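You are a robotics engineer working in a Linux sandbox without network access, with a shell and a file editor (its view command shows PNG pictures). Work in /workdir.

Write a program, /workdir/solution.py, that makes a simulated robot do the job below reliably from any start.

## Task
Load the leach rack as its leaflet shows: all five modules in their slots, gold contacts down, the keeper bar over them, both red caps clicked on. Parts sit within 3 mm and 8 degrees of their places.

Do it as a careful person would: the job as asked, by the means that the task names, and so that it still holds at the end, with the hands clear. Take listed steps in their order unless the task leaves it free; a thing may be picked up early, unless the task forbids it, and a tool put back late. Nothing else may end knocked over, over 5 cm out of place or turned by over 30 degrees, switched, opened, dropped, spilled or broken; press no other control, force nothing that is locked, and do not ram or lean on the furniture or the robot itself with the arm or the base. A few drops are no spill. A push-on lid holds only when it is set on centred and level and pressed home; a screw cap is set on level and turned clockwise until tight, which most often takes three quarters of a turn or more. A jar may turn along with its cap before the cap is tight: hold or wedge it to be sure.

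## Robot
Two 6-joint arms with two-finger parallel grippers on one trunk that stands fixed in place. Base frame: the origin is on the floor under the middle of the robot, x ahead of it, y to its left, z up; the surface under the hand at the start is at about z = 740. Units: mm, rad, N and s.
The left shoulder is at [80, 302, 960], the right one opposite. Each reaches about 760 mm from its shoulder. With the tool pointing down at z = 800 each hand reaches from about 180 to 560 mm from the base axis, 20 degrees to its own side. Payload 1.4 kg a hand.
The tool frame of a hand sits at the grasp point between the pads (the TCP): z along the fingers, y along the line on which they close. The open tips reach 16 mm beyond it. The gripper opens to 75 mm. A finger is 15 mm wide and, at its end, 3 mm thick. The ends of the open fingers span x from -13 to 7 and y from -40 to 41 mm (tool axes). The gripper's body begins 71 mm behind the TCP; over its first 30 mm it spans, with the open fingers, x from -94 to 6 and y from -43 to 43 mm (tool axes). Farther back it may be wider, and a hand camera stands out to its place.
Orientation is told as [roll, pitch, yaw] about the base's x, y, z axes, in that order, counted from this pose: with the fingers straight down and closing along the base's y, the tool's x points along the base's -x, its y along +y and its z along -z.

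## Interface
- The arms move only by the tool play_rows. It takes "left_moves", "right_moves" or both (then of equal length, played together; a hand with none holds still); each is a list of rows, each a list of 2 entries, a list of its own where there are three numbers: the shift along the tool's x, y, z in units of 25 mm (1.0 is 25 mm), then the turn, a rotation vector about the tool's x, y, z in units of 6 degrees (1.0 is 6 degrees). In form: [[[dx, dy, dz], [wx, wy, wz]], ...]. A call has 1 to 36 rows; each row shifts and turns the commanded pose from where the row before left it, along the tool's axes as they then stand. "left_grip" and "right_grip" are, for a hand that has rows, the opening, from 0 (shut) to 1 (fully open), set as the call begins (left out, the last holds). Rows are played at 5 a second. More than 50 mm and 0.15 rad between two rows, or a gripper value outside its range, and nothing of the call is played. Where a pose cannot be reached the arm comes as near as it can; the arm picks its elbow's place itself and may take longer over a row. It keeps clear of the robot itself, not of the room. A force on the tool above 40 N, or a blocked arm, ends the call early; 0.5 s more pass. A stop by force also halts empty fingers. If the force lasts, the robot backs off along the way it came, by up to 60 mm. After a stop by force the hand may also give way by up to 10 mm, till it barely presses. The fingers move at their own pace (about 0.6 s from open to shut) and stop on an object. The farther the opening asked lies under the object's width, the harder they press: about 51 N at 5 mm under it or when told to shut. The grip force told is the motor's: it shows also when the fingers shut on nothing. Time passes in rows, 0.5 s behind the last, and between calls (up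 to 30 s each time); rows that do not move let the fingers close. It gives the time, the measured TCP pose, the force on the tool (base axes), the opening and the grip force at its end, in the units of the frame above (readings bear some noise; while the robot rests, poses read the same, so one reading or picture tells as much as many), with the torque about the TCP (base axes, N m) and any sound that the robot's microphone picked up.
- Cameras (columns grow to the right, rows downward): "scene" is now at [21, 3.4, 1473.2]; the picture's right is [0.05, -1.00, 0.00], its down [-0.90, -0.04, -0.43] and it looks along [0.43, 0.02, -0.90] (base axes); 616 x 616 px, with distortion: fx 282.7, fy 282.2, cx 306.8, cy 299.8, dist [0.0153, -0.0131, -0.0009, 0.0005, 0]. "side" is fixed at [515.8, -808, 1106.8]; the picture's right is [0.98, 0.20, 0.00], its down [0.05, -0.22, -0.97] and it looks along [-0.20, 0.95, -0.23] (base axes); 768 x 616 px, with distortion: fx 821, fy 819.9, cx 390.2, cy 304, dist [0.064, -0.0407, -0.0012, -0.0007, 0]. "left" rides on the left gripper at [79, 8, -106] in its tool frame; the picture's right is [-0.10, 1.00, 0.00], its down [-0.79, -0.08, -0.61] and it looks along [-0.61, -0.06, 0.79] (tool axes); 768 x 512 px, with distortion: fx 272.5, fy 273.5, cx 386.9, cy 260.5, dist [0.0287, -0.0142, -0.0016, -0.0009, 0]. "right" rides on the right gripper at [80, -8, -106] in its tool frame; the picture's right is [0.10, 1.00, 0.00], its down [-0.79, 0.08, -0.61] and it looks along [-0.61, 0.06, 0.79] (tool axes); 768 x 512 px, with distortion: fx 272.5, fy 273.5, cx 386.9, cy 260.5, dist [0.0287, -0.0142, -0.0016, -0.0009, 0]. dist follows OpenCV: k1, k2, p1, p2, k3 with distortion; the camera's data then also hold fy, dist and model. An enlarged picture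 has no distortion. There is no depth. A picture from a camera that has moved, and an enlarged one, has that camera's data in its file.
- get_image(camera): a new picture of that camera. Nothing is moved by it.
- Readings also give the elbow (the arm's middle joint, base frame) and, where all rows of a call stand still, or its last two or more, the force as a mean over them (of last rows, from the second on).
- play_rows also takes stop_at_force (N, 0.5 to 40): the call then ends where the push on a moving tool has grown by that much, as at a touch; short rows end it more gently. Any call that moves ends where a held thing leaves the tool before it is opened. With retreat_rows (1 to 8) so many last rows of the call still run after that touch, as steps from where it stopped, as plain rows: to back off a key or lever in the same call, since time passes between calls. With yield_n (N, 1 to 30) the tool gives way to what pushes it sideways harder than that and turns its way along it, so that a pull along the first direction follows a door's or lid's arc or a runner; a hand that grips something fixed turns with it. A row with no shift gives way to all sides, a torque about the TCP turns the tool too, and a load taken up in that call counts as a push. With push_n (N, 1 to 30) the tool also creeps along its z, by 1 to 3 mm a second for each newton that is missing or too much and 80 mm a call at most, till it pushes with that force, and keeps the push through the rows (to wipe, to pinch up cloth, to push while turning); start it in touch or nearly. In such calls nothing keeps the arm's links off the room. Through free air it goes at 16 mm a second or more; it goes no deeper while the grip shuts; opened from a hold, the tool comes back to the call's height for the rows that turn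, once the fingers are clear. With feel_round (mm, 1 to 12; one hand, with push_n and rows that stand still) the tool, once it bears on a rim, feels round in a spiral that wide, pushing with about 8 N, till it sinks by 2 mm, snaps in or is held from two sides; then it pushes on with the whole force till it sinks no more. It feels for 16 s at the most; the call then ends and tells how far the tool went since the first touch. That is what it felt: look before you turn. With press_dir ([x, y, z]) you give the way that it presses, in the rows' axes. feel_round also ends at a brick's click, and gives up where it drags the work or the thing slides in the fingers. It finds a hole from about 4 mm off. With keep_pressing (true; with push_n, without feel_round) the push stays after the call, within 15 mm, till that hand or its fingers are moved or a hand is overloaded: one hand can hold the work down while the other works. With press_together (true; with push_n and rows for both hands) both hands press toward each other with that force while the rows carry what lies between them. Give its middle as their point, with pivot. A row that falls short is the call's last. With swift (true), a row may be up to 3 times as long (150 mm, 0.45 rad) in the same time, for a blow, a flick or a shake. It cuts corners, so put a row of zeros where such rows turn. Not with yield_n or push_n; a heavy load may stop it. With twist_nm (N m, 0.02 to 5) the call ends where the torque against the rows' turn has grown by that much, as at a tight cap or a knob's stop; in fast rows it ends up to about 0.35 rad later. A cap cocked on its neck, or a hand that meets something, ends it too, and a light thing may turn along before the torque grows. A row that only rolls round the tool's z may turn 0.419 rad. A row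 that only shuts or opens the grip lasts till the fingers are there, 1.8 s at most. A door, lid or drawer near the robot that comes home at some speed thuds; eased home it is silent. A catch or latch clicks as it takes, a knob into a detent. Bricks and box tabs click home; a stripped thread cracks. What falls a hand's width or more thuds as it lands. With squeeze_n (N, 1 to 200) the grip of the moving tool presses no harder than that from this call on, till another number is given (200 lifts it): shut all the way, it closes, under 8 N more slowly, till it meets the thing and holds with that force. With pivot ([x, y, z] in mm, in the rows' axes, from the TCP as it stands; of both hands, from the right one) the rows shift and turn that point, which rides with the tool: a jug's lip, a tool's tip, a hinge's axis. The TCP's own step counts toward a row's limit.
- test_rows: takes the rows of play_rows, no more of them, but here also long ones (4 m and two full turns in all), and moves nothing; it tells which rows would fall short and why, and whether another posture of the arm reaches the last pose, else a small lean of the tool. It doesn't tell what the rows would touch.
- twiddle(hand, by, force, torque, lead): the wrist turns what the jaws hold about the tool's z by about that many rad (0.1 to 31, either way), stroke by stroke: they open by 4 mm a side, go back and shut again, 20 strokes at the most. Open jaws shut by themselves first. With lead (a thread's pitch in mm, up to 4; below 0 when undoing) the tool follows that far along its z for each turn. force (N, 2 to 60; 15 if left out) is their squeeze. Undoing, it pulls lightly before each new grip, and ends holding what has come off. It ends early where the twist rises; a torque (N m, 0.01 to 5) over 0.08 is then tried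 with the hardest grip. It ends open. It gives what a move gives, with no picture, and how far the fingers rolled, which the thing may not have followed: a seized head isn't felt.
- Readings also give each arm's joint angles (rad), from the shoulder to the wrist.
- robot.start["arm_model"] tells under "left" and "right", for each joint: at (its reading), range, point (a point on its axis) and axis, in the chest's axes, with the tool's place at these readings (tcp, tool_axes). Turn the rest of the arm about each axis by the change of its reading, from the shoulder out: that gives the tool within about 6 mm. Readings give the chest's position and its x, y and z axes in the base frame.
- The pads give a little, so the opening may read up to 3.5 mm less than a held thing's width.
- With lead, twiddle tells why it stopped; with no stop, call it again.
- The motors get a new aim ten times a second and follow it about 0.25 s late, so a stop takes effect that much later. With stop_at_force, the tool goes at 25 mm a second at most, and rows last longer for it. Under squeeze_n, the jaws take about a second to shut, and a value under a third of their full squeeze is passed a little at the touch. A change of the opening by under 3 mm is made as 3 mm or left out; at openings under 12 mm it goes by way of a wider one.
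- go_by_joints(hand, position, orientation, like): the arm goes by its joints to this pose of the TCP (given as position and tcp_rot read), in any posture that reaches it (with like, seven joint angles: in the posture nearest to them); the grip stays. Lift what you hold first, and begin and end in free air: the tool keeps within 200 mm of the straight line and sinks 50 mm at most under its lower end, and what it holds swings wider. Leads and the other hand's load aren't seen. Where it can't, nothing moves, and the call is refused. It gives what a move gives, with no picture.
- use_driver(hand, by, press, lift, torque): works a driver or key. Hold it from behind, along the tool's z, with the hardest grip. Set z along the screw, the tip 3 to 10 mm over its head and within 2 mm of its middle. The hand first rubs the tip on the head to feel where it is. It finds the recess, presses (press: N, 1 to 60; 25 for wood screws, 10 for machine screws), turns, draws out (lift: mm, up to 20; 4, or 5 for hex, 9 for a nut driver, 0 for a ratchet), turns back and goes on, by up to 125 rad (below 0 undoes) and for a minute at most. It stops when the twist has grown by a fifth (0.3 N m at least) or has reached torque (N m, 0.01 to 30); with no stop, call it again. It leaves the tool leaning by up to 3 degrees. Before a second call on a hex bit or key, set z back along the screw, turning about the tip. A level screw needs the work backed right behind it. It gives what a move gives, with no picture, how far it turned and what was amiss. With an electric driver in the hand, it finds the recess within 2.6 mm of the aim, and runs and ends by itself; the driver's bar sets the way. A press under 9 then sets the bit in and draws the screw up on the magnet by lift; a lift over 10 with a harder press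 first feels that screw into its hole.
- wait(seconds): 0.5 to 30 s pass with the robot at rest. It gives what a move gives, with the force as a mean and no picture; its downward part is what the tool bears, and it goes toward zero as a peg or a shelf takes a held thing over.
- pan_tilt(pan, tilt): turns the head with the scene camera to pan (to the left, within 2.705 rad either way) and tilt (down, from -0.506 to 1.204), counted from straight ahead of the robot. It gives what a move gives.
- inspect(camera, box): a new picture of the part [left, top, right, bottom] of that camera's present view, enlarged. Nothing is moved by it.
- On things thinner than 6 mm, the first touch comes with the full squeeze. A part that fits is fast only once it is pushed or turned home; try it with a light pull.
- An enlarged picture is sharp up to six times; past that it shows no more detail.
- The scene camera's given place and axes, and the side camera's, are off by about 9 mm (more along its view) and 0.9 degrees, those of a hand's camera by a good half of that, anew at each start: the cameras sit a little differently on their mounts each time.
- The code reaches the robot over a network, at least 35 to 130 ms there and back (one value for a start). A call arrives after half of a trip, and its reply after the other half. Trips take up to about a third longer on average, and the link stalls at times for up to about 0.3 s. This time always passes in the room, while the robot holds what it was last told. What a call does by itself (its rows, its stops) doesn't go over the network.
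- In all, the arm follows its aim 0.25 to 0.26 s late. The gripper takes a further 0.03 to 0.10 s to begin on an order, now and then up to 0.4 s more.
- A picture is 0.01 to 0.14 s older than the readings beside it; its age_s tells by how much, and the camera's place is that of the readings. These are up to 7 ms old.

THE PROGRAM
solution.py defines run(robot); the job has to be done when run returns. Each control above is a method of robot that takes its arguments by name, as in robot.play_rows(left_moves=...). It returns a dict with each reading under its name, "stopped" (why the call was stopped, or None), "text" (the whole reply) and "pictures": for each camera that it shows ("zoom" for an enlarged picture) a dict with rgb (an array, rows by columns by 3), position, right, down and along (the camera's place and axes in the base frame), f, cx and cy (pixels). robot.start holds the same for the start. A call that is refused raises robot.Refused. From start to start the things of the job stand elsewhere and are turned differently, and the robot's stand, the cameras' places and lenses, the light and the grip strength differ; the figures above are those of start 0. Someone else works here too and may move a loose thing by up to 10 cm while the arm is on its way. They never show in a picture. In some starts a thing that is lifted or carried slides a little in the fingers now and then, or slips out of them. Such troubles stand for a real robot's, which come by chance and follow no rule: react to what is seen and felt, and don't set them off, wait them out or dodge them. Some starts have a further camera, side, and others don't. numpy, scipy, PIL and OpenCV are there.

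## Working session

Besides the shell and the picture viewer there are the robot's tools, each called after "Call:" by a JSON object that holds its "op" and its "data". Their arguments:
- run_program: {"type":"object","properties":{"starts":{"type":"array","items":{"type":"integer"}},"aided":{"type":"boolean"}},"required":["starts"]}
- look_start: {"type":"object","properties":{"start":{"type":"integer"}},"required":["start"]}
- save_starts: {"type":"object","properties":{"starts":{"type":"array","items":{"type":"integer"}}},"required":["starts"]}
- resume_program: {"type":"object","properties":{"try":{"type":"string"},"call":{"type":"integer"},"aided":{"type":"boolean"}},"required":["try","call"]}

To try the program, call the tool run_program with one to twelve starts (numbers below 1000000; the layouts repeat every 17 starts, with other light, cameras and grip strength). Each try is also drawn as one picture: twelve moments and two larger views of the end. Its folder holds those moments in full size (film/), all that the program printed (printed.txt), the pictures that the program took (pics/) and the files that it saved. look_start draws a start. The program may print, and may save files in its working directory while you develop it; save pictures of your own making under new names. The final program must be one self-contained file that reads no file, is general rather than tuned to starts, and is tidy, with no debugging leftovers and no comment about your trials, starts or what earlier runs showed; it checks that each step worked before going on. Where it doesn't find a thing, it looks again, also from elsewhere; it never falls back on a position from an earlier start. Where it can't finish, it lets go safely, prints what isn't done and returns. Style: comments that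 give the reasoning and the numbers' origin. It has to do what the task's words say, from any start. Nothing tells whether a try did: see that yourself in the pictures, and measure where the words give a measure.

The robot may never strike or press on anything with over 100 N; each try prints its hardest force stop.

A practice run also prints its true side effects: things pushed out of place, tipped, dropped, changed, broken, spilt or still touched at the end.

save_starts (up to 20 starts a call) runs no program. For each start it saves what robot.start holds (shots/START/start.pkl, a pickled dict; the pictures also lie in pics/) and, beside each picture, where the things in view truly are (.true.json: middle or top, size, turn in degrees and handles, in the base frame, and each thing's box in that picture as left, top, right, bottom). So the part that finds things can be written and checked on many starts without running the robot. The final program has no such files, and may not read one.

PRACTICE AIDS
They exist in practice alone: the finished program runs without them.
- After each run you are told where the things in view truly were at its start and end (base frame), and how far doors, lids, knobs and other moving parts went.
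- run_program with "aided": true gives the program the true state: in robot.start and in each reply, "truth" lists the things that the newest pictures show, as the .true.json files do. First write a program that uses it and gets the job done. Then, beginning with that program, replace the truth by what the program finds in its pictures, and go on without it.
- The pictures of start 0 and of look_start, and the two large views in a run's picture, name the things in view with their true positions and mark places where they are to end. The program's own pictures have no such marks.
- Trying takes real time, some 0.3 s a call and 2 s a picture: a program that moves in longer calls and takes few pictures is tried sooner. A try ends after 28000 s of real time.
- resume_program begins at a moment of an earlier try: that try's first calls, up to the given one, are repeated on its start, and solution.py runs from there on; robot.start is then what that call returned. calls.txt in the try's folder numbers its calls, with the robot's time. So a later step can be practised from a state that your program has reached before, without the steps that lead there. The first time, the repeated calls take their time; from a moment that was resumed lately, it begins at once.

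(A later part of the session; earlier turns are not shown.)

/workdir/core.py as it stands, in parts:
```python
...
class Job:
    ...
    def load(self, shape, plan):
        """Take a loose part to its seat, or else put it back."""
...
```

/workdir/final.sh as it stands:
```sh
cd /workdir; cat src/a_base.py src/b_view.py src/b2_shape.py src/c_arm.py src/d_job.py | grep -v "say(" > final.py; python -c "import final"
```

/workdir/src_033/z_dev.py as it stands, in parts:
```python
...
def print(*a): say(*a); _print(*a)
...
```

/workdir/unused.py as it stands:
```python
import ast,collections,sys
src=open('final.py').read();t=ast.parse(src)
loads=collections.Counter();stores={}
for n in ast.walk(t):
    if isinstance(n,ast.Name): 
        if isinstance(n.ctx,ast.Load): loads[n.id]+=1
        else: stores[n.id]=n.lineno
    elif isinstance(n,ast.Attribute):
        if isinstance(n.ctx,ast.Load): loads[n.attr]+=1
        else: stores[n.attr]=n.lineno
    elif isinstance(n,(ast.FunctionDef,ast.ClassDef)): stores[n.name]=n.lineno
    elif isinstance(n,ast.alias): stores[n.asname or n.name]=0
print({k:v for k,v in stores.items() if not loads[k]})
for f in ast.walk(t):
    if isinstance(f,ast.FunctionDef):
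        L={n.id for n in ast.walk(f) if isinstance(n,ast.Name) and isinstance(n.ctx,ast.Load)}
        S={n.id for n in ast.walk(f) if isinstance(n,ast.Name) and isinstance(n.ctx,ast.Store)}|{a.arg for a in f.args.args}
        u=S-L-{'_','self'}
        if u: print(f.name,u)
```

View /workdir/runs/034_start700/film.png

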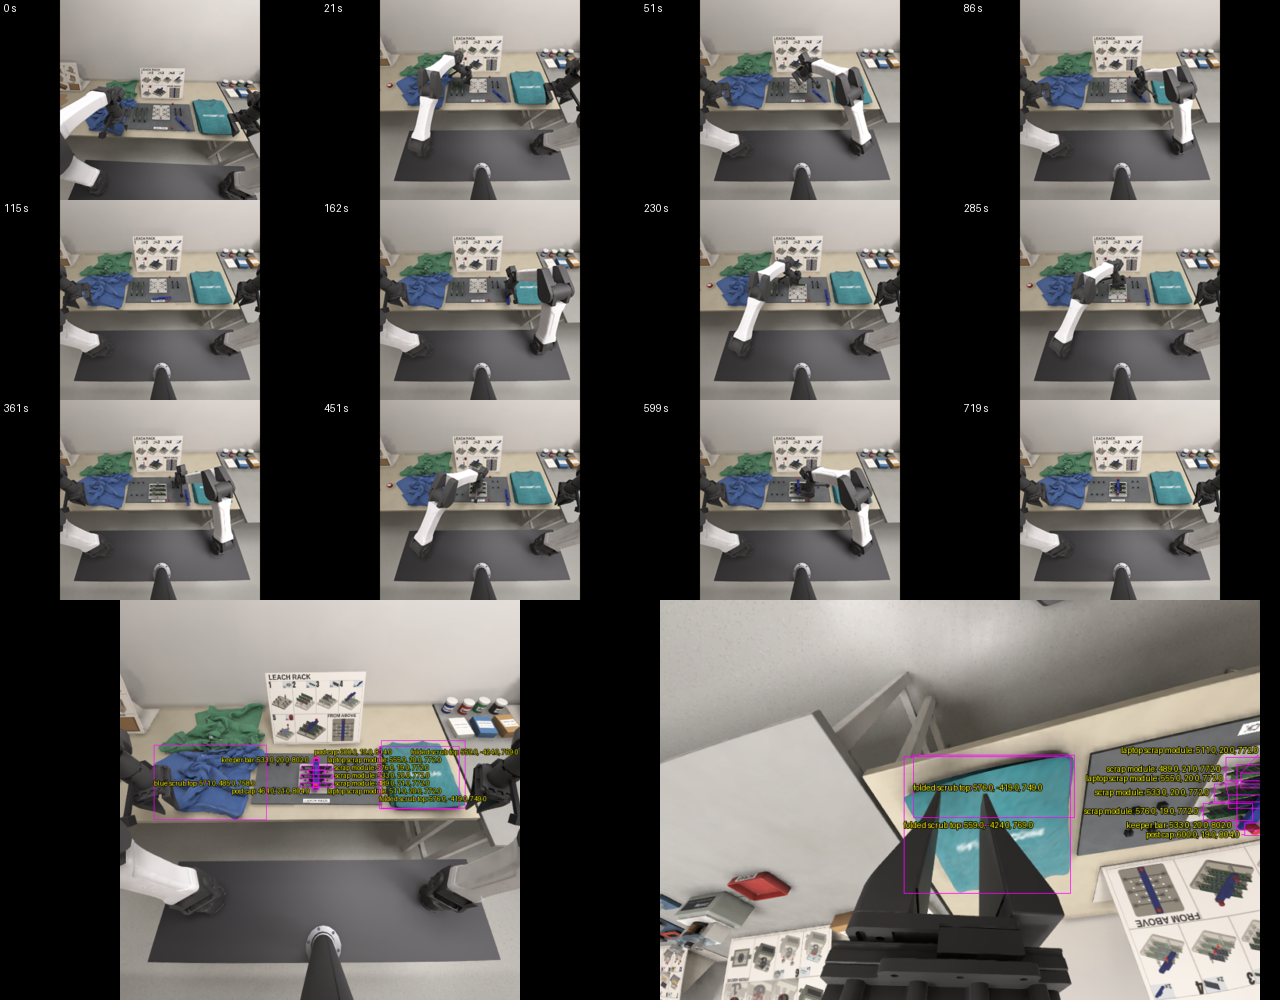

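```bash
cd /workdir && sh final.sh && awk 'length>120' final.py; python unused.py; python -m pyflakes final.py 2>&1 | head; grep -n "say\|_Rec\|open(\|start [0-9]\|trial\|pickle" final.py; grep -n "def free_spots" -A 132 final.py
```

```text
{'run': 1506, '__init__': 920, '_': 1119}
python3.13: No module named pyflakes
28:    """A step that cannot be finished; the text says what is amiss."""
1365:    def free_spots(self, shape, pose, more=()):
1366-        """Poses on the board with 25 mm of room for the part, in the rack's frame, the handiest first."""
1367-        things = [*self.surroundings(without=pose), *more]
1368-        spots = [self.board @ level([x, y, 0], yaw * DEG) for x in (-90, -30, 30) for y in range(-240, 241, 30)
1369-                 for yaw in range(0, 360 // shape.ways, 90)]
1370-        spots = [spot for spot in spots if all(clearance(shape, spot, *thing) > 25 for thing in things)]
1371-        spots.sort(key=lambda spot: np.linalg.norm(spot[:2, 3] - [360, np.sign(pose[1, 3]) * 150]))
1372-        return [inverse(self.rack) @ spot for spot in spots]
1373-
1374-    def relocate(self, shape, plan):
1375-        """Set a loose part down in another place; the next survey tells how it came to lie."""
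1376-        if plan.arm is None:
1377-            raise Trouble(f"a {shape.name} lies out of reach")
1378-        held = self.take(shape, plan)
1379-        if held is not None:
1380-            self.set_down(plan.arm, shape, self.rack @ plan.seat @ inverse(held))
1381-            self.loose = []
1382-
1383-    def move_cap(self):
1384-        """Turn a fallen cap a quarter toward standing; if it can't be turned or seated from there, bring it nearer."""
1385-        shape, pose = next(pair for pair in self.loose if pair[0].name == CAP.name)
1386-        spots = self.free_spots(CAP, pose)
1387-        yaws = [0] if shape.round else range(0, 360, 30)
1388-        seats = [spot @ level([0, 0, 0], yaw * DEG) for spot in spots[:2] for yaw in yaws]
1389-        # The leans allow 70 degrees. It then stands on its rim, and falls the rest when let go.
1390-        tipped = [spot @ level(Z * 9.5, yaw * DEG) @ frame(rotation=rot(-Y * 70 * DEG)) @ frame(-CAP_MIDDLE)
1391-                  for spot in spots[:3] for yaw in range(0, 360, 45)]
1392-
1393-        def with_next_step(plan):
1394-            goals = [SEATS[len(self.seated)][1]] if shape is CAP else tipped
1395-            later = self.plan(shape, self.rack @ plan.seat, goals, self.rack)
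1396-            return plan._replace(cost=plan.cost + min(later.cost, 99))
1397-
1398-        plan = NO_PLAN if shape is CAP else self.plan(shape, pose, tipped, self.rack)
1399-        if plan.arm is None:
1400-            plans = (self.plan(shape, pose, [seat], self.rack) for seat in seats)
1401-            plan = cheapest(with_next_step(plan) for plan in plans if plan.arm)
1402-        self.relocate(shape, plan)
1403-
1404-    def place_rack(self, seats, choices):
1405-        """Draw the rack nearer, or slide it back, as little from its place as these seats allow.
1406-
1407-        If the bar or a cap lies in the rack's way, that is put aside instead, and the answer is False.
1408-        """
1409-        def moved(drawn):
1410-            return shifted(self.rack, X * (self.drawn - drawn))
1411-
1412-        costs = {}
1413-        for drawn in choices:
1414-            path = [moved(way) for way in np.linspace(self.drawn, drawn, 4) if abs(way - self.drawn) > 6]
1415-            blocking = [(shape, pose) for shape, pose in self.loose + self.holders
1416-                        if any(clearance(RACK, rack, shape, pose) < 3 for rack in path)]
1417-            if blocking:
1418-                shape, pose = blocking[0]
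1419-                # Up to a cost of 6, that of a 50 degree lean, the work can do without the draw.
1420-                if min(costs.values(), default=np.inf) < 6 or shape.name not in (BAR.name, CAP.name):
1421-                    break
1422-                spots = self.free_spots(shape, pose, [(RACK, moved(choices[-1]))])
1423-                self.relocate(shape, self.plan(shape, pose, spots[:8], self.rack))
1424-                return False
1425-            costs[drawn] = max(min(self.choose(shape, seat, moved(drawn)).cost, 99) for shape, seat in seats)
1426-            if costs[drawn] < 3.4:      # about the cost of a 40 degree lean with the elbow still well bent
1427-                break
1428-        drawn = min(costs, key=costs.get, default=self.drawn)
1429-        if abs(drawn - self.drawn) > 6:
1430-            self.slide_rack(X * (self.drawn - drawn))
1431-        return True
1432-
1433-    def slide_rack(self, shift):
1434-        """Take the rack by its post and slide it over the board."""
1435-        things = self.surroundings()
1436-        plan = cheapest(Plan(cost + self.strain(arm, self.rack @ grasp, opening, things)
1437-                             + self.strain(arm, shifted(self.rack @ grasp, shift), opening, []),
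1438-                             arm, self.rack, np.eye(4), grasp, opening)
1439-                        for cost, arm, grasp, opening in self.grips(RACK))
1440-        if plan.cost == np.inf:
1441-            raise Trouble("the rack's post is out of reach")
1442-        arm = plan.arm
1443-        self.take(RACK, plan)
1444-        start = arm.pose[:3, 3]
1445-        try:
1446-            # The soft joints give by 10 to 30 mm before the rack follows, so the rest is asked for again.
1447-            for _ in range(4):
1448-                rest = (start + shift - arm.pose[:3, 3]) * [1, 1, 0]
1449-                if np.linalg.norm(rest) < 3:
1450-                    break
1451-                arm.slide(rest, step=6)
1452-        finally:
1453-            shift = (arm.pose[:3, 3] - start) * [1, 1, 0]
1454-            self.rack, self.drawn = shifted(self.rack, shift), self.drawn - shift[0]
1455-            self.release(arm, RACK)
1456-        self.take_stock()
1457-
1458-    # ------------------------------------------------------------ the whole
1459-
1460-    def next_step(self):
1461-        """Do what the first empty seat needs."""
1462-        done = len(self.seated)
1463-        shape, seat = SEATS[done]
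1464-        if not self.knows([shape]):
1465-            self.survey([kind for kind, _ in SEATS[done:]])
1466-        if not self.knows([shape]):
1467-            self.vacant = []        # perhaps it was the close look that erred
1468-            raise Trouble(f"no {shape.name} is to be seen")
1469-        if done == 0 and not self.place_rack([SEATS[0], SEATS[len(LONG_SLOTS)]], (0, 35, 60, 75)):
1470-            return
1471-        # Bar and caps are within reach at 35 mm, which leaves the rack inside the 5 cm allowed.
1472-        if done == MODULES and self.drawn > 41 and not self.place_rack([SEATS[MODULES]], (35,)):
1473-            return
1474-        plan = self.choose(shape, seat, self.rack)
1475-        if plan.arm:
1476-            self.load(shape, plan)
1477-        elif shape is CAP:
1478-            self.move_cap()
1479-        else:
1480-            raise Trouble(f"no {shape.name} is within reach")
1481-
1482-    def work(self):
1483-        for tries_left, y in zip((3, 2, 1, 0), (0, 0, 300, -300)):
1484-            try:
1485-                self.calibrate(np.array([470, y, PLATE_Z]))
1486-                break
1487-            except Trouble as trouble:
1488-                if not tries_left:
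1489-                    raise
1490-                print(f"Trying again: {trouble}.")
1491-        setbacks = 0
1492-        for _ in range(4 * len(SEATS)):
1493-            try:
1494-                self.take_stock()
1495-                if len(self.seated) == len(SEATS):
1496-                    return
1497-                self.next_step()
```

```bash
cd /workdir && ls runs/034_start700/film; python - <<'E'
import cv2
im=cv2.imread('runs/034_start700/film.png');print(im.shape)
a=im[720:840,240:420]
b=cv2.imread('start0/pics/000_scene.png');print(b.shape)
b=b[230:350,220:400]
cv2.imwrite('v/chk.png',cv2.vconcat([cv2.resize(x,None,fx=5,fy=5,interpolation=cv2.INTER_CUBIC) for x in (a,b)]))
import json,glob
t=json.load(open(glob.glob('shots/3/pics/*scene*.true.json')[0]))
print(t.keys()); print([x for x in t['things'] if 'rack' in x['name']])
E
```

```text
00_0s.png
01_21s.png
02_51s.png
03_86s.png
04_115s.png
05_162s.png
06_230s.png
07_285s.png
08_361s.png
09_451s.png
10_599s.png
11_719s.png
(1000, 1280, 3)
(616, 616, 3)
dict_keys(['time_s', 'things'])
[{'name': 'rack kit board', 'centre': [540.0, 20.0, 749.0], 'size': [540.0, 270.0, 18.0], 'yaw': -90.0, 'tilt': 0, 'foot_top_z': [740.0, 759.0], 'box': [233, 234, 445, 348]}, {'name': 'leach rack', 'centre': [570.0, 20.0, 776.0], 'size': [152.0, 156.0, 56.0], 'yaw': -90.0, 'tilt': 0, 'foot_top_z': [748.0, 805.0], 'box': [312, 243, 373, 303]}]
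```

View /workdir/v/chk.png

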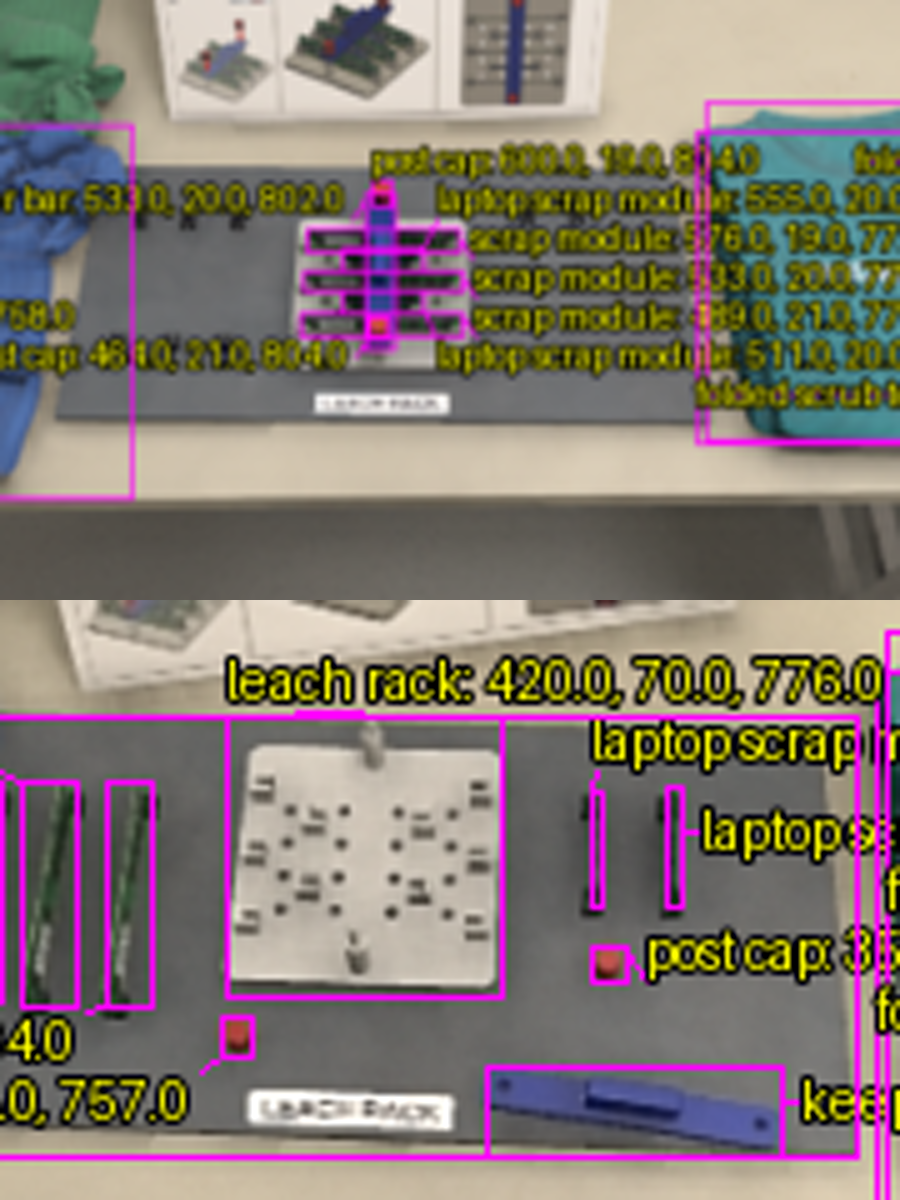

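```bash
cd /workdir && cp final.py solution.py && cp final.py final_035.py && md5sum solution.py && python -c "
print([(s,s%17) for s in range(800,836)])"
```

```text
56e3fb3d75eec1c947083b816fc39598  solution.py
[(800, 1), (801, 2), (802, 3), (803, 4), (804, 5), (805, 6), (806, 7), (807, 8), (808, 9), (809, 10), (810, 11), (811, 12), (812, 13), (813, 14), (814, 15), (815, 16), (816, 0), (817, 1), (818, 2), (819, 3), (820, 4), (821, 5), (822, 6), (823, 7), (824, 8), (825, 9), (826, 10), (827, 11), (828, 12), (829, 13), (830, 14), (831, 15), (832, 16), (833, 0), (834, 1), (835, 2)]
```

Call:
{"op": "run_program", "data": {"starts": [800,801,802,803,804,805,806,807,808,809,810,811]}}

```text
start 800: the program ran to its end; ended at 557 s after 286 calls; force stops 0; side effects: none; picture: runs/035_start800/film.png
truly, at the start (base frame, mm): scrap module middle [490.0, 55.0, 764.0], turned 0.0 degrees; laptop scrap module middle [530.0, -210.0, 763.0], turned 0.0 degrees; scrap module middle [490.0, 100.0, 764.0], turned 0.0 degrees; laptop scrap module middle [530.0, -255.0, 763.0], turned 0.0 degrees; scrap module middle [490.0, 145.0, 764.0], turned 0.0 degrees; keeper bar middle [344.0, -215.0, 760.0], turned 23.0 degrees; post cap middle [643.0, -286.0, 748.0], turned -87.0 degrees; post cap middle [445.0, -289.0, 756.0], turned -164.0 degrees; rack kit board middle [490.0, -80.0, 749.0], turned -90.0 degrees; leach rack middle [520.0, -80.0, 776.0], turned -90.0 degrees; folded scrub top middle [509.0, -524.0, 769.0], turned -89.0 degrees; folded scrub top middle [526.0, -519.0, 749.0], turned -91.0 degrees; blue scrub top middle [520.0, 385.0, 758.0], its own corners (two of the hem, then the upper outer ends) [[437.0, 581.0, 742.0], [304.0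, 230.0, 741.0], [613.0, 164.0, 741.0], [581.0, 663.0, 747.0]], the middle of its top edge [635.0, 386.0, 752.0], 38% lying open
truly, at the end (base frame, mm): scrap module middle [564.0, -80.0, 771.0], turned 90.0 degrees; laptop scrap module middle [499.0, -80.0, 771.0], turned 90.0 degrees; scrap module middle [520.0, -80.0, 771.0], turned 90.0 degrees; laptop scrap module middle [542.0, -80.0, 771.0], turned 90.0 degrees; scrap module middle [477.0, -81.0, 771.0], turned -90.0 degrees; keeper bar middle [520.0, -80.0, 801.0], turned -90.0 degrees; post cap middle [452.0, -80.0, 804.0], turned -82.0 degrees; post cap middle [588.0, -80.0, 804.0], turned -104.0 degrees; folded scrub top middle [509.0, -524.0, 769.0], turned -89.0 degrees; folded scrub top middle [526.0, -519.0, 749.0], turned -91.0 degrees; blue scrub top middle [520.0, 385.0, 758.0], its own corners (two of the hem, then the upper outer ends) [[437.0, 581.0, 742.0], [304.0, 230.0, 741.0], [612.0, 164.0, 740.0], [581.0, 663.0, 747.0]], the middle of its top edge [635.0, 386.0, 752.0], 38% lying open
The rack is loaded: five modules, the keeper bar and both caps.

start 801: the program ran to its end; ended at 397 s after 230 calls; force stops 0; side effects: none; picture: runs/035_start801/film.png
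truly, at the start (base frame, mm): scrap module middle [440.0, 105.0, 764.0], turned 0.0 degrees; laptop scrap module middle [480.0, -160.0, 763.0], turned 0.0 degrees; scrap module middle [440.0, 150.0, 764.0], turned 0.0 degrees; laptop scrap module middle [480.0, -205.0, 763.0], turned 0.0 degrees; scrap module middle [440.0, 195.0, 764.0], turned 0.0 degrees; keeper bar middle [470.0, -262.0, 762.0], turned -90.0 degrees; post cap middle [355.0, 33.0, 757.0], turned 178.0 degrees; post cap middle [321.0, -119.0, 756.0], turned 122.0 degrees; rack kit board middle [440.0, -30.0, 749.0], turned -90.0 degrees; leach rack middle [470.0, -30.0, 776.0], turned -90.0 degrees; blue scrub top middle [470.0, 435.0, 758.0], its own corners (two of the hem, then the upper outer ends) [[387.0, 631.0, 742.0], [254.0, 280.0, 741.0], [563.0, 214.0, 741.0], [531.0, 713.0, 747.0]], the middle of its top edge [585.0, 436.0, 752.0], 38% lying open
truly, at the end (base frame, mm): scrap module middle [514.0, -31.0, 772.0], turned 90.0 degrees; laptop scrap module middle [492.0, -31.0, 772.0], turned 90.0 degrees; scrap module middle [470.0, -31.0, 772.0], turned -90.0 degrees; laptop scrap module middle [448.0, -31.0, 772.0], turned 90.0 degrees; scrap module middle [426.0, -31.0, 772.0], turned -90.0 degrees; keeper bar middle [469.0, -31.0, 802.0], turned -90.0 degrees; post cap middle [538.0, -30.0, 804.0], turned -154.0 degrees; post cap middle [402.0, -30.0, 804.0], turned 36.0 degrees; folded scrub top middle [459.0, -474.0, 769.0], turned -89.0 degrees; folded scrub top middle [476.0, -469.0, 749.0], turned -91.0 degrees; blue scrub top middle [470.0, 435.0, 758.0], its own corners (two of the hem, then the upper outer ends) [[387.0, 631.0, 742.0], [254.0, 280.0, 741.0], [561.0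, 213.0, 740.0], [531.0, 713.0, 747.0]], the middle of its top edge [585.0, 436.0, 752.0], 38% lying open
The rack is loaded: five modules, the keeper bar and both caps.

start 802: the program ran to its end; ended at 531 s after 349 calls; force stops 0; side effects: none; picture: runs/035_start802/film.png
truly, at the start (base frame, mm): scrap module middle [540.0, 155.0, 764.0], turned 0.0 degrees; laptop scrap module middle [580.0, -110.0, 763.0], turned 0.0 degrees; scrap module middle [540.0, 200.0, 764.0], turned 0.0 degrees; laptop scrap module middle [580.0, -155.0, 763.0], turned 0.0 degrees; scrap module middle [540.0, 245.0, 764.0], turned 0.0 degrees; keeper bar middle [462.0, -157.0, 762.0], turned -50.0 degrees; post cap middle [424.0, -73.0, 756.0], turned 140.0 degrees; post cap middle [669.0, -88.0, 756.0], turned -89.0 degrees; folded scrub top middle [559.0, -424.0, 769.0], turned -89.0 degrees; folded scrub top middle [576.0, -419.0, 749.0], turned -91.0 degrees; rack kit board middle [540.0, 20.0, 749.0], turned -90.0 degrees; leach rack middle [570.0, 20.0, 776.0], turned -90.0 degrees; blue scrub top middle [570.0, 485.0, 758.0], its own corners (two of the hem, then the upper outer ends) [[487.0, 681.0, 742.0], [354.0, 330.0, 741.0], [663.0, 264.0, 741.0], [631.0, 763.0, 747.0]], the middle of its top edge [685.0, 485.0, 752.0], 38% lying open
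truly, at the end (base frame, mm): scrap module middle [579.0, 18.0, 771.0], turned -91.0 degrees; laptop scrap module middle [513.0, 20.0, 771.0], turned 89.0 degrees; scrap module middle [491.0, 20.0, 771.0], turned -91.0 degrees; laptop scrap module middle [557.0, 19.0, 771.0], turned 89.0 degrees; scrap module middle [535.0, 19.0, 771.0], turned -91.0 degrees; keeper bar middle [535.0, 19.0, 801.0], turned -91.0 degrees; post cap middle [603.0, 18.0, 804.0], turned 171.0 degrees; post cap middle [467.0, 21.0, 804.0], turned -115.0 degrees; folded scrub top middle [559.0, -424.0, 769.0], turned -89.0 degrees; blue scrub top middle [570.0, 485.0, 758.0], its own corners (two of the hem, then the upper outer ends) [[487.0, 681.0, 742.0], [354.0, 330.0, 741.0], [662.0, 263.0, 740.0], [631.0, 763.0, 747.0]], the middle of its top edge [685.0, 485.0, 752.0], 38% lying open; folded scrub top middle [576.0, -419.0, 749.0], turned -91.0 degrees
The rack is loaded: five modules, the keeper bar and both caps.

start 803: the program ran to its end; ended at 378 s after 210 calls; force stops 0; side effects: none; picture: runs/035_start803/film.png
truly, at the start (base frame, mm): scrap module middle [440.0, 155.0, 764.0], turned 0.0 degrees; laptop scrap module middle [480.0, -110.0, 763.0], turned 0.0 degrees; scrap module middle [440.0, 200.0, 764.0], turned 0.0 degrees; laptop scrap module middle [480.0, -155.0, 763.0], turned 0.0 degrees; scrap module middle [440.0, 245.0, 764.0], turned 0.0 degrees; keeper bar middle [440.0, -208.0, 762.0], turned 86.0 degrees; post cap middle [402.0, -157.0, 756.0], turned 174.0 degrees; post cap middle [308.0, -21.0, 756.0], turned 44.0 degrees; folded scrub top middle [459.0, -424.0, 769.0], turned -89.0 degrees; folded scrub top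 middle [476.0, -419.0, 749.0], turned -91.0 degrees; rack kit board middle [440.0, 20.0, 749.0], turned -90.0 degrees; leach rack middle [470.0, 20.0, 776.0], turned -90.0 degrees; blue scrub top middle [470.0, 485.0, 758.0], its own corners (two of the hem, then the upper outer ends) [[387.0, 681.0, 742.0], [254.0, 330.0, 741.0], [563.0, 264.0, 741.0], [531.0, 763.0, 747.0]], the middle of its top edge [585.0, 485.0, 752.0], 38% lying open
truly, at the end (base frame, mm): scrap module middle [514.0, 19.0, 772.0], turned -90.0 degrees; laptop scrap module middle [492.0, 20.0, 772.0], turned 90.0 degrees; scrap module middle [470.0, 20.0, 772.0], turned -90.0 degrees; laptop scrap module middle [448.0, 19.0, 772.0], turned 90.0 degrees; scrap module middle [426.0, 20.0, 772.0], turned -90.0 degrees; keeper bar middle [470.0, 19.0, 802.0], turned 90.0 degrees; post cap middle [402.0, 20.0, 804.0], turned -136.0 degrees; post cap middle [538.0, 20.0, 804.0], turned 151.0 degrees; folded scrub top middle [459.0, -424.0, 769.0], turned -89.0 degrees; folded scrub top middle [476.0, -419.0, 749.0], turned -91.0 degrees; blue scrub top middle [470.0, 485.0, 758.0], its own corners (two of the hem, then the upper outer ends) [[387.0, 681.0, 742.0], [254.0, 330.0, 741.0], [562.0, 263.0, 740.0], [531.0, 763.0, 747.0]], the middle of its top edge [585.0, 485.0, 752.0], 38% lying open
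The rack is loaded: five modules, the keeper bar and both caps.

start 804: the program ran to its end; ended at 385 s after 216 calls; force stops 0; side effects: none; picture: runs/035_start804/film.png
truly, at the start (base frame, mm): scrap module middle [490.0, 55.0, 764.0], turned 0.0 degrees; laptop scrap module middle [530.0, -210.0, 763.0], turned 0.0 degrees; scrap module middle [490.0, 100.0, 764.0], turned 0.0 degrees; laptop scrap module middle [530.0, -255.0, 763.0], turned 0.0 degrees; scrap module middle [490.0, 145.0, 764.0], turned 0.0 degrees; keeper bar middle [520.0, -312.0, 762.0], turned -90.0 degrees; post cap middle [361.0, -302.0, 756.0], turned -145.0 degrees; post cap middle [414.0, -37.0, 757.0], turned 154.0 degrees; rack kit board middle [490.0, -80.0, 749.0], turned -90.0 degrees; leach rack middle [520.0, -80.0, 776.0], turned -90.0 degrees; blue scrub top middle [520.0, 385.0, 758.0], its own corners (two of the hem, then the upper outer ends) [[437.0, 581.0, 742.0], [304.0, 230.0, 741.0], [613.0, 164.0, 741.0], [581.0, 663.0, 747.0]], the middle of its top edge [635.0, 385.0, 752.0], 38% lying open
truly, at the end (base frame, mm): scrap module middle [564.0, -80.0, 772.0], turned 90.0 degrees; laptop scrap module middle [498.0, -81.0, 772.0], turned 90.0 degrees; scrap module middle [520.0, -81.0, 772.0], turned 90.0 degrees; laptop scrap module middle [542.0, -81.0, 772.0], turned 90.0 degrees; scrap module middle [476.0, -81.0, 772.0], turned -90.0 degrees; keeper bar middle [521.0, -81.0, 802.0], turned -90.0 degrees; post cap middle [452.0, -80.0, 804.0], turned 172.0 degrees; post cap middle [588.0, -80.0, 804.0], turned -175.0 degrees; folded scrub top middle [509.0, -524.0, 769.0], turned -89.0 degrees; blue scrub top middle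 [520.0, 385.0, 758.0], its own corners (two of the hem, then the upper outer ends) [[437.0, 581.0, 742.0], [304.0, 230.0, 741.0], [613.0, 164.0, 740.0], [581.0, 663.0, 747.0]], the middle of its top edge [635.0, 385.0, 752.0], 38% lying open; folded scrub top middle [526.0, -519.0, 749.0], turned -91.0 degrees
The rack is loaded: five modules, the keeper bar and both caps.

start 805: the program ran to its end; ended at 382 s after 229 calls; force stops 0; side effects: none; picture: runs/035_start805/film.png
truly, at the start (base frame, mm): scrap module middle [390.0, 55.0, 764.0], turned 0.0 degrees; laptop scrap module middle [430.0, -210.0, 763.0], turned 0.0 degrees; scrap module middle [390.0, 100.0, 764.0], turned 0.0 degrees; laptop scrap module middle [430.0, -255.0, 763.0], turned 0.0 degrees; scrap module middle [390.0, 145.0, 764.0], turned 0.0 degrees; keeper bar middle [420.0, -312.0, 762.0], turned -90.0 degrees; post cap middle [307.0, -83.0, 756.0], turned -99.0 degrees; post cap middle [492.0, 23.0, 757.0], turned 171.0 degrees; rack kit board middle [390.0, -80.0, 749.0], turned -90.0 degrees; leach rack middle [420.0, -80.0, 776.0], turned -90.0 degrees; blue scrub top middle [420.0, 385.0, 758.0], its own corners (two of the hem, then the upper outer ends) [[337.0, 581.0, 742.0], [204.0, 230.0, 741.0], [513.0, 164.0, 741.0], [481.0, 663.0, 747.0]], the middle of its top edge [535.0, 385.0, 752.0], 38% lying open; leach rack leaflet middle [691.0, -43.0, 873.0], turned -91.0 degrees
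truly, at the end (base frame, mm): scrap module middle [464.0, -81.0, 771.0], turned 90.0 degrees; laptop scrap module middle [442.0, -81.0, 771.0], turned 90.0 degrees; scrap module middle [420.0, -81.0, 771.0], turned 90.0 degrees; laptop scrap module middle [398.0, -81.0, 771.0], turned 90.0 degrees; scrap module middle [376.0, -81.0, 771.0], turned -90.0 degrees; keeper bar middle [421.0, -81.0, 801.0], turned -90.0 degrees; post cap middle [352.0, -80.0, 804.0], turned -158.0 degrees; post cap middle [488.0, -80.0, 804.0], turned 169.0 degrees; folded scrub top middle [409.0, -524.0, 769.0], turned -89.0 degrees; folded scrub top middle [426.0, -519.0, 749.0], turned -91.0 degrees; blue scrub top middle [420.0, 385.0, 758.0], its own corners (two of the hem, then the upper outer ends) [[337.0, 581.0, 742.0], [204.0, 230.0, 741.0], [512.0, 163.0, 740.0], [481.0, 663.0, 747.0]], the middle of its top edge [535.0, 385.0, 752.0], 38% lying open; rack kit board middle [390.0, -80.0, 749.0], turned -90.0 degrees; leach rack middle [420.0, -80.0, 776.0], turned -90.0 degrees
The rack is loaded: five modules, the keeper bar and both caps.

start 806: the program ran to its end; ended at 362 s after 204 calls; force stops 0; side effects: none; picture: runs/035_start806/film.png
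truly, at the start (base frame, mm): scrap module middle [390.0, 55.0, 764.0], turned 0.0 degrees; laptop scrap module middle [430.0, -210.0, 763.0], turned 0.0 degrees; scrap module middle [390.0, 100.0, 764.0], turned 0.0 degrees; laptop scrap module middle [430.0, -255.0, 763.0], turned 0.0 degrees; scrap module middle [390.0, 145.0, 764.0], turned 0.0 degrees; keeper bar middle [420.0, -312.0, 762.0], turned -90.0 degrees; post cap middle [512.0, 20.0, 757.0], turned 178.0 degrees; post cap middle [305.0, 2.0, 757.0], turned 110.0 degrees; rack kit board middle [390.0, -80.0, 749.0], turned -90.0 degrees; leach rack middle [420.0, -80.0, 776.0], turned -90.0 degrees; blue scrub top middle [420.0, 385.0, 758.0], its own corners (two of the hem, then the upper outer ends) [[337.0, 581.0, 742.0], [204.0, 230.0, 741.0], [513.0, 164.0, 741.0], [481.0, 663.0, 747.0]], the middle of its top edge [535.0, 385.0, 752.0], 38% lying open; leach rack leaflet middle [641.0, -70.0, 873.0], turned -89.0 degrees; green scrub top middle [667.0, 404.0, 757.0], its own corners (two of the hem, then the upper outer ends) [[889.0, 212.0, 742.0], [825.0, 588.0, 742.0], [562.0, 677.0, 747.0], [575.0, 200.0, 744.0]], the middle of its top edge [552.0, 414.0, 742.0], 37% lying open
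truly, at the end (base frame, mm): scrap module middle [464.0, -80.0, 771.0], turned 90.0 degrees; laptop scrap module middle [442.0, -81.0, 771.0], turned 90.0 degrees; scrap module middle [420.0, -81.0, 771.0], turned 90.0 degrees; laptop scrap module middle [398.0, -81.0, 771.0], turned 90.0 degrees; scrap module middle [376.0, -80.0, 771.0], turned -90.0 degrees; keeper bar middle [420.0, -81.0, 801.0], turned -90.0 degrees; post cap middle [352.0, -80.0, 804.0], turned 173.0 degrees; post cap middle [488.0, -80.0, 804.0], turned 78.0 degrees; blue scrub top middle [420.0, 385.0, 758.0], its own corners (two of the hem, then the upper outer ends) [[337.0, 581.0, 742.0], [204.0, 230.0, 741.0], [512.0, 163.0, 740.0], [481.0, 663.0, 747.0]], the middle of its top edge [535.0, 385.0, 752.0], 38% lying open; folded scrub top middle [409.0, -524.0, 769.0], turned -89.0 degrees; folded scrub top middle [426.0, -519.0, 749.0], turned -91.0 degrees; rack kit board middle [390.0, -80.0, 749.0], turned -90.0 degrees; green scrub top middle [667.0, 404.0, 757.0], its own corners (two of the hem, then the upper outer ends) [[889.0, 212.0, 742.0], [825.0, 588.0, 742.0], [562.0, 677.0, 747.0], [575.0, 200.0, 744.0]], the middle of its top edge [552.0, 414.0, 742.0], 37% lying open; leach rack middle [420.0, -80.0, 776.0], turned -90.0 degrees
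The rack is loaded: five modules, the keeper bar and both caps.

start 807: the program ran to its end; ended at 378 s after 229 calls; force stops 0; side effects: none; picture: runs/035_start807/film.png
truly, at the start (base frame, mm): scrap module middle [440.0, 205.0, 764.0], turned 0.0 degrees; laptop scrap module middle [480.0, -60.0, 763.0], turned 0.0 degrees; scrap module middle [440.0, 250.0, 764.0], turned 0.0 degrees; laptop scrap module middle [480.0, -105.0, 763.0], turned 0.0 degrees; scrap module middle [440.0, 295.0, 764.0], turned 0.0 degrees; keeper bar middle [303.0, 108.0, 762.0], turned -139.0 degrees; post cap middle [539.0, 208.0, 757.0], turned 136.0 degrees; post cap middle [565.0, -58.0, 756.0], turned 44.0 degrees; folded scrub top middle [459.0, -374.0, 769.0], turned -89.0 degrees; folded scrub top middle [476.0, -369.0, 749.0], turned -91.0 degrees; rack kit board middle [440.0, 70.0, 749.0], turned -90.0 degrees; blue scrub top middle [470.0, 535.0, 758.0], its own corners (two of the hem, then the upper outer ends) [[387.0, 731.0, 742.0], [254.0, 380.0, 741.0], [562.0, 314.0, 741.0], [531.0, 813.0, 747.0]], the middle of its top edge [585.0, 536.0, 752.0], 38% lying open; leach rack middle [470.0, 70.0, 776.0], turned -90.0 degrees
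truly, at the end (base frame, mm): scrap module middle [514.0, 70.0, 771.0], turned -90.0 degrees; laptop scrap module middle [492.0, 70.0, 771.0], turned -90.0 degrees; scrap module middle [470.0, 70.0, 771.0], turned -90.0 degrees; laptop scrap module middle [448.0, 69.0, 771.0], turned 90.0 degrees; scrap module middle [426.0, 70.0, 771.0], turned -90.0 degrees; keeper bar middle [470.0, 70.0, 801.0], turned -90.0 degrees; post cap middle [538.0, 70.0, 804.0], turned 115.0 degrees; post cap middle [402.0, 70.0, 804.0], turned 107.0 degrees; folded scrub top middle [459.0, -374.0, 769.0], turned -89.0 degrees; blue scrub top middle [470.0, 535.0, 758.0], its own corners (two of the hem, then the upper outer ends) [[387.0, 731.0, 742.0], [254.0, 380.0, 741.0], [561.0, 314.0, 740.0], [531.0, 813.0, 747.0]], the middle of its top edge [585.0, 536.0, 752.0], 38% lying open; folded scrub top middle [476.0, -369.0, 749.0], turned -91.0 degrees
The rack is loaded: five modules, the keeper bar and both caps.

start 808: the program ran to its end; ended at 426 s after 245 calls; force stops 0; side effects: none; picture: runs/035_start808/film.png
truly, at the start (base frame, mm): scrap module middle [440.0, 155.0, 764.0], turned 0.0 degrees; laptop scrap module middle [480.0, -110.0, 763.0], turned 0.0 degrees; scrap module middle [440.0, 200.0, 764.0], turned 0.0 degrees; laptop scrap module middle [480.0, -155.0, 763.0], turned 0.0 degrees; scrap module middle [440.0, 245.0, 764.0], turned 0.0 degrees; keeper bar middle [470.0, -212.0, 762.0], turned -90.0 degrees; post cap middle [346.0, 58.0, 757.0], turned 59.0 degrees; post cap middle [359.0, 8.0, 756.0], turned -62.0 degrees; rack kit board middle [440.0, 20.0, 749.0], turned -90.0 degrees; leach rack middle [470.0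, 20.0, 776.0], turned -90.0 degrees; blue scrub top middle [470.0, 485.0, 758.0], its own corners (two of the hem, then the upper outer ends) [[387.0, 681.0, 742.0], [254.0, 330.0, 741.0], [563.0, 264.0, 741.0], [531.0, 763.0, 747.0]], the middle of its top edge [585.0, 485.0, 752.0], 38% lying open
truly, at the end (base frame, mm): scrap module middle [514.0, 20.0, 771.0], turned -90.0 degrees; laptop scrap module middle [492.0, 19.0, 771.0], turned 90.0 degrees; scrap module middle [470.0, 20.0, 771.0], turned -90.0 degrees; laptop scrap module middle [448.0, 20.0, 771.0], turned 90.0 degrees; scrap module middle [426.0, 19.0, 771.0], turned -90.0 degrees; keeper bar middle [470.0, 19.0, 801.0], turned -90.0 degrees; post cap middle [402.0, 20.0, 804.0], turned 118.0 degrees; post cap middle [538.0, 20.0, 804.0], turned -92.0 degrees; folded scrub top middle [459.0, -424.0, 769.0], turned -89.0 degrees; folded scrub top middle [476.0, -419.0, 749.0], turned -91.0 degrees; blue scrub top middle [470.0, 485.0, 758.0], its own corners (two of the hem, then the upper outer ends) [[387.0, 681.0, 742.0], [254.0, 330.0, 741.0], [561.0, 263.0, 740.0], [531.0, 763.0, 747.0]], the middle of its top edge [585.0, 485.0, 752.0], 38% lying open
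The rack is loaded: five modules, the keeper bar and both caps.

start 809: the program ran to its end; ended at 392 s after 219 calls; force stops 0; side effects: none; picture: runs/035_start809/film.png
truly, at the start (base frame, mm): scrap module middle [440.0, 105.0, 764.0], turned 0.0 degrees; laptop scrap module middle [480.0, -160.0, 763.0], turned 0.0 degrees; scrap module middle [440.0, 150.0, 764.0], turned 0.0 degrees; laptop scrap module middle [480.0, -205.0, 763.0], turned 0.0 degrees; scrap module middle [440.0, 195.0, 764.0], turned 0.0 degrees; keeper bar middle [492.0, -263.0, 762.0], turned 99.0 degrees; post cap middle [354.0, -85.0, 756.0], turned -126.0 degrees; post cap middle [362.0, -148.0, 756.0], turned -117.0 degrees; folded scrub top middle [459.0, -474.0, 769.0], turned -89.0 degrees; folded scrub top middle [476.0, -469.0, 749.0], turned -91.0 degrees; blue scrub top middle [470.0, 435.0, 758.0], its own corners (two of the hem, then the upper outer ends) [[387.0, 631.0, 742.0], [254.0, 280.0, 741.0], [563.0, 214.0, 741.0], [531.0, 713.0, 747.0]], the middle of its top edge [585.0, 436.0, 752.0], 38% lying open; rack kit board middle [440.0, -30.0, 749.0], turned -90.0 degrees; leach rack middle [470.0, -30.0, 776.0], turned -90.0 degrees; leach rack leaflet middle [698.0, 7.0, 873.0], turned -92.0 degrees
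truly, at the end (base frame, mm): scrap module middle [515.0, -29.0, 772.0], turned -90.0 degrees; laptop scrap module middle [493.0, -30.0, 772.0], turned 90.0 degrees; scrap module middle [471.0, -30.0, 772.0], turned -90.0 degrees; laptop scrap module middle [449.0, -30.0, 772.0], turned 90.0 degrees; scrap module middle [427.0, -29.0, 772.0], turned -90.0 degrees; keeper bar middle [471.0, -30.0, 802.0], turned 90.0 degrees; post cap middle [538.0, -30.0, 804.0], turned -65.0 degrees; post cap middle [402.0, -30.0, 804.0], turned -171.0 degrees; folded scrub top middle [459.0, -474.0, 769.0], turned -89.0 degrees; blue scrub top middle [470.0, 435.0, 758.0], its own corners (two of the hem, then the upper outer ends) [[387.0, 631.0, 742.0], [254.0, 280.0, 741.0], [562.0, 214.0, 740.0], [531.0, 713.0, 747.0]], the middle of its top edge [585.0, 436.0, 752.0], 38% lying open; folded scrub top middle [476.0, -469.0, 749.0], turned -91.0 degrees
The rack is loaded: five modules, the keeper bar and both caps.

start 810: the program ran to its end; ended at 403 s after 234 calls; force stops 0; side effects: none; picture: runs/035_start810/film.png
truly, at the start (base frame, mm): scrap module middle [490.0, 105.0, 764.0], turned 0.0 degrees; laptop scrap module middle [530.0, -160.0, 763.0], turned 0.0 degrees; scrap module middle [490.0, 150.0, 764.0], turned 0.0 degrees; laptop scrap module middle [530.0, -205.0, 763.0], turned 0.0 degrees; scrap module middle [490.0, 195.0, 764.0], turned 0.0 degrees; keeper bar middle [356.0, -128.0, 762.0], turned 15.0 degrees; post cap middle [457.0, -200.0, 756.0], turned 125.0 degrees; post cap middle [340.0, -261.0, 748.0], turned -123.0 degrees; folded scrub top middle [509.0, -474.0, 769.0], turned -89.0 degrees; folded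 scrub top middle [526.0, -469.0, 749.0], turned -91.0 degrees; rack kit board middle [490.0, -30.0, 749.0], turned -90.0 degrees; leach rack middle [520.0, -30.0, 776.0], turned -90.0 degrees; blue scrub top middle [520.0, 435.0, 758.0], its own corners (two of the hem, then the upper outer ends) [[437.0, 631.0, 742.0], [304.0, 280.0, 741.0], [613.0, 214.0, 741.0], [581.0, 713.0, 747.0]], the middle of its top edge [635.0, 435.0, 752.0], 38% lying open
truly, at the end (base frame, mm): scrap module middle [532.0, -32.0, 771.0], turned 90.0 degrees; laptop scrap module middle [466.0, -32.0, 771.0], turned 90.0 degrees; scrap module middle [489.0, -32.0, 771.0], turned -90.0 degrees; laptop scrap module middle [510.0, -32.0, 771.0], turned 90.0 degrees; scrap module middle [444.0, -31.0, 771.0], turned -90.0 degrees; keeper bar middle [488.0, -32.0, 801.0], turned -90.0 degrees; post cap middle [556.0, -32.0, 804.0], turned 177.0 degrees; post cap middle [420.0, -32.0, 804.0], turned -101.0 degrees; folded scrub top middle [509.0, -474.0, 769.0], turned -89.0 degrees; blue scrub top middle [520.0, 435.0, 758.0], its own corners (two of the hem, then the upper outer ends) [[437.0, 631.0, 742.0], [304.0, 280.0, 741.0], [612.0, 214.0, 740.0], [581.0, 713.0, 747.0]], the middle of its top edge [635.0, 435.0, 752.0], 38% lying open; folded scrub top middle [526.0, -469.0, 749.0], turned -91.0 degrees
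The rack is loaded: five modules, the keeper bar and both caps.

start 811: the program ran to its end; ended at 361 s after 211 calls; force stops 0; side effects: none; picture: runs/035_start811/film.png
truly, at the start (base frame, mm): scrap module middle [440.0, 205.0, 764.0], turned 0.0 degrees; laptop scrap module middle [480.0, -60.0, 763.0], turned 0.0 degrees; scrap module middle [440.0, 250.0, 764.0], turned 0.0 degrees; laptop scrap module middle [480.0, -105.0, 763.0], turned 0.0 degrees; scrap module middle [440.0, 295.0, 764.0], turned 0.0 degrees; keeper bar middle [306.0, -59.0, 762.0], turned 175.0 degrees; post cap middle [558.0, -102.0, 756.0], turned 65.0 degrees; post cap middle [525.0, -153.0, 756.0], turned 80.0 degrees; folded scrub top middle [459.0, -374.0, 769.0], turned -89.0 degrees; folded scrub top middle [476.0, -369.0, 749.0], turned -91.0 degrees; rack kit board middle [440.0, 70.0, 749.0], turned -90.0 degrees; leach rack middle [470.0, 70.0, 776.0], turned -90.0 degrees; blue scrub top middle [470.0, 535.0, 758.0], its own corners (two of the hem, then the upper outer ends) [[387.0, 731.0, 742.0], [254.0, 380.0, 741.0], [563.0, 314.0, 741.0], [531.0, 813.0, 747.0]], the middle of its top edge [585.0, 535.0, 752.0], 38% lying open
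truly, at the end (base frame, mm): scrap module middle [514.0, 69.0, 772.0], turned -90.0 degrees; laptop scrap module middle [492.0, 70.0, 772.0], turned -90.0 degrees; scrap module middle [471.0, 70.0, 772.0], turned -90.0 degrees; laptop scrap module middle [448.0, 70.0, 772.0], turned 90.0 degrees; scrap module middle [426.0, 70.0, 772.0], turned -90.0 degrees; keeper bar middle [470.0, 70.0, 802.0], turned -90.0 degrees; post cap middle [538.0, 70.0, 804.0], turned 101.0 degrees; post cap middle [402.0, 70.0, 804.0], turned 85.0 degrees; folded scrub top middle [459.0, -374.0, 769.0], turned -89.0 degrees; folded scrub top middle [476.0, -369.0, 749.0], turned -91.0 degrees; blue scrub top middle [470.0, 535.0, 758.0], its own corners (two of the hem, then the upper outer ends) [[387.0, 731.0, 742.0], [254.0, 380.0, 741.0], [562.0, 314.0, 740.0], [531.0, 813.0, 747.0]], the middle of its top edge [585.0, 535.0, 752.0], 38% lying open
The rack is loaded: five modules, the keeper bar and both caps.
```

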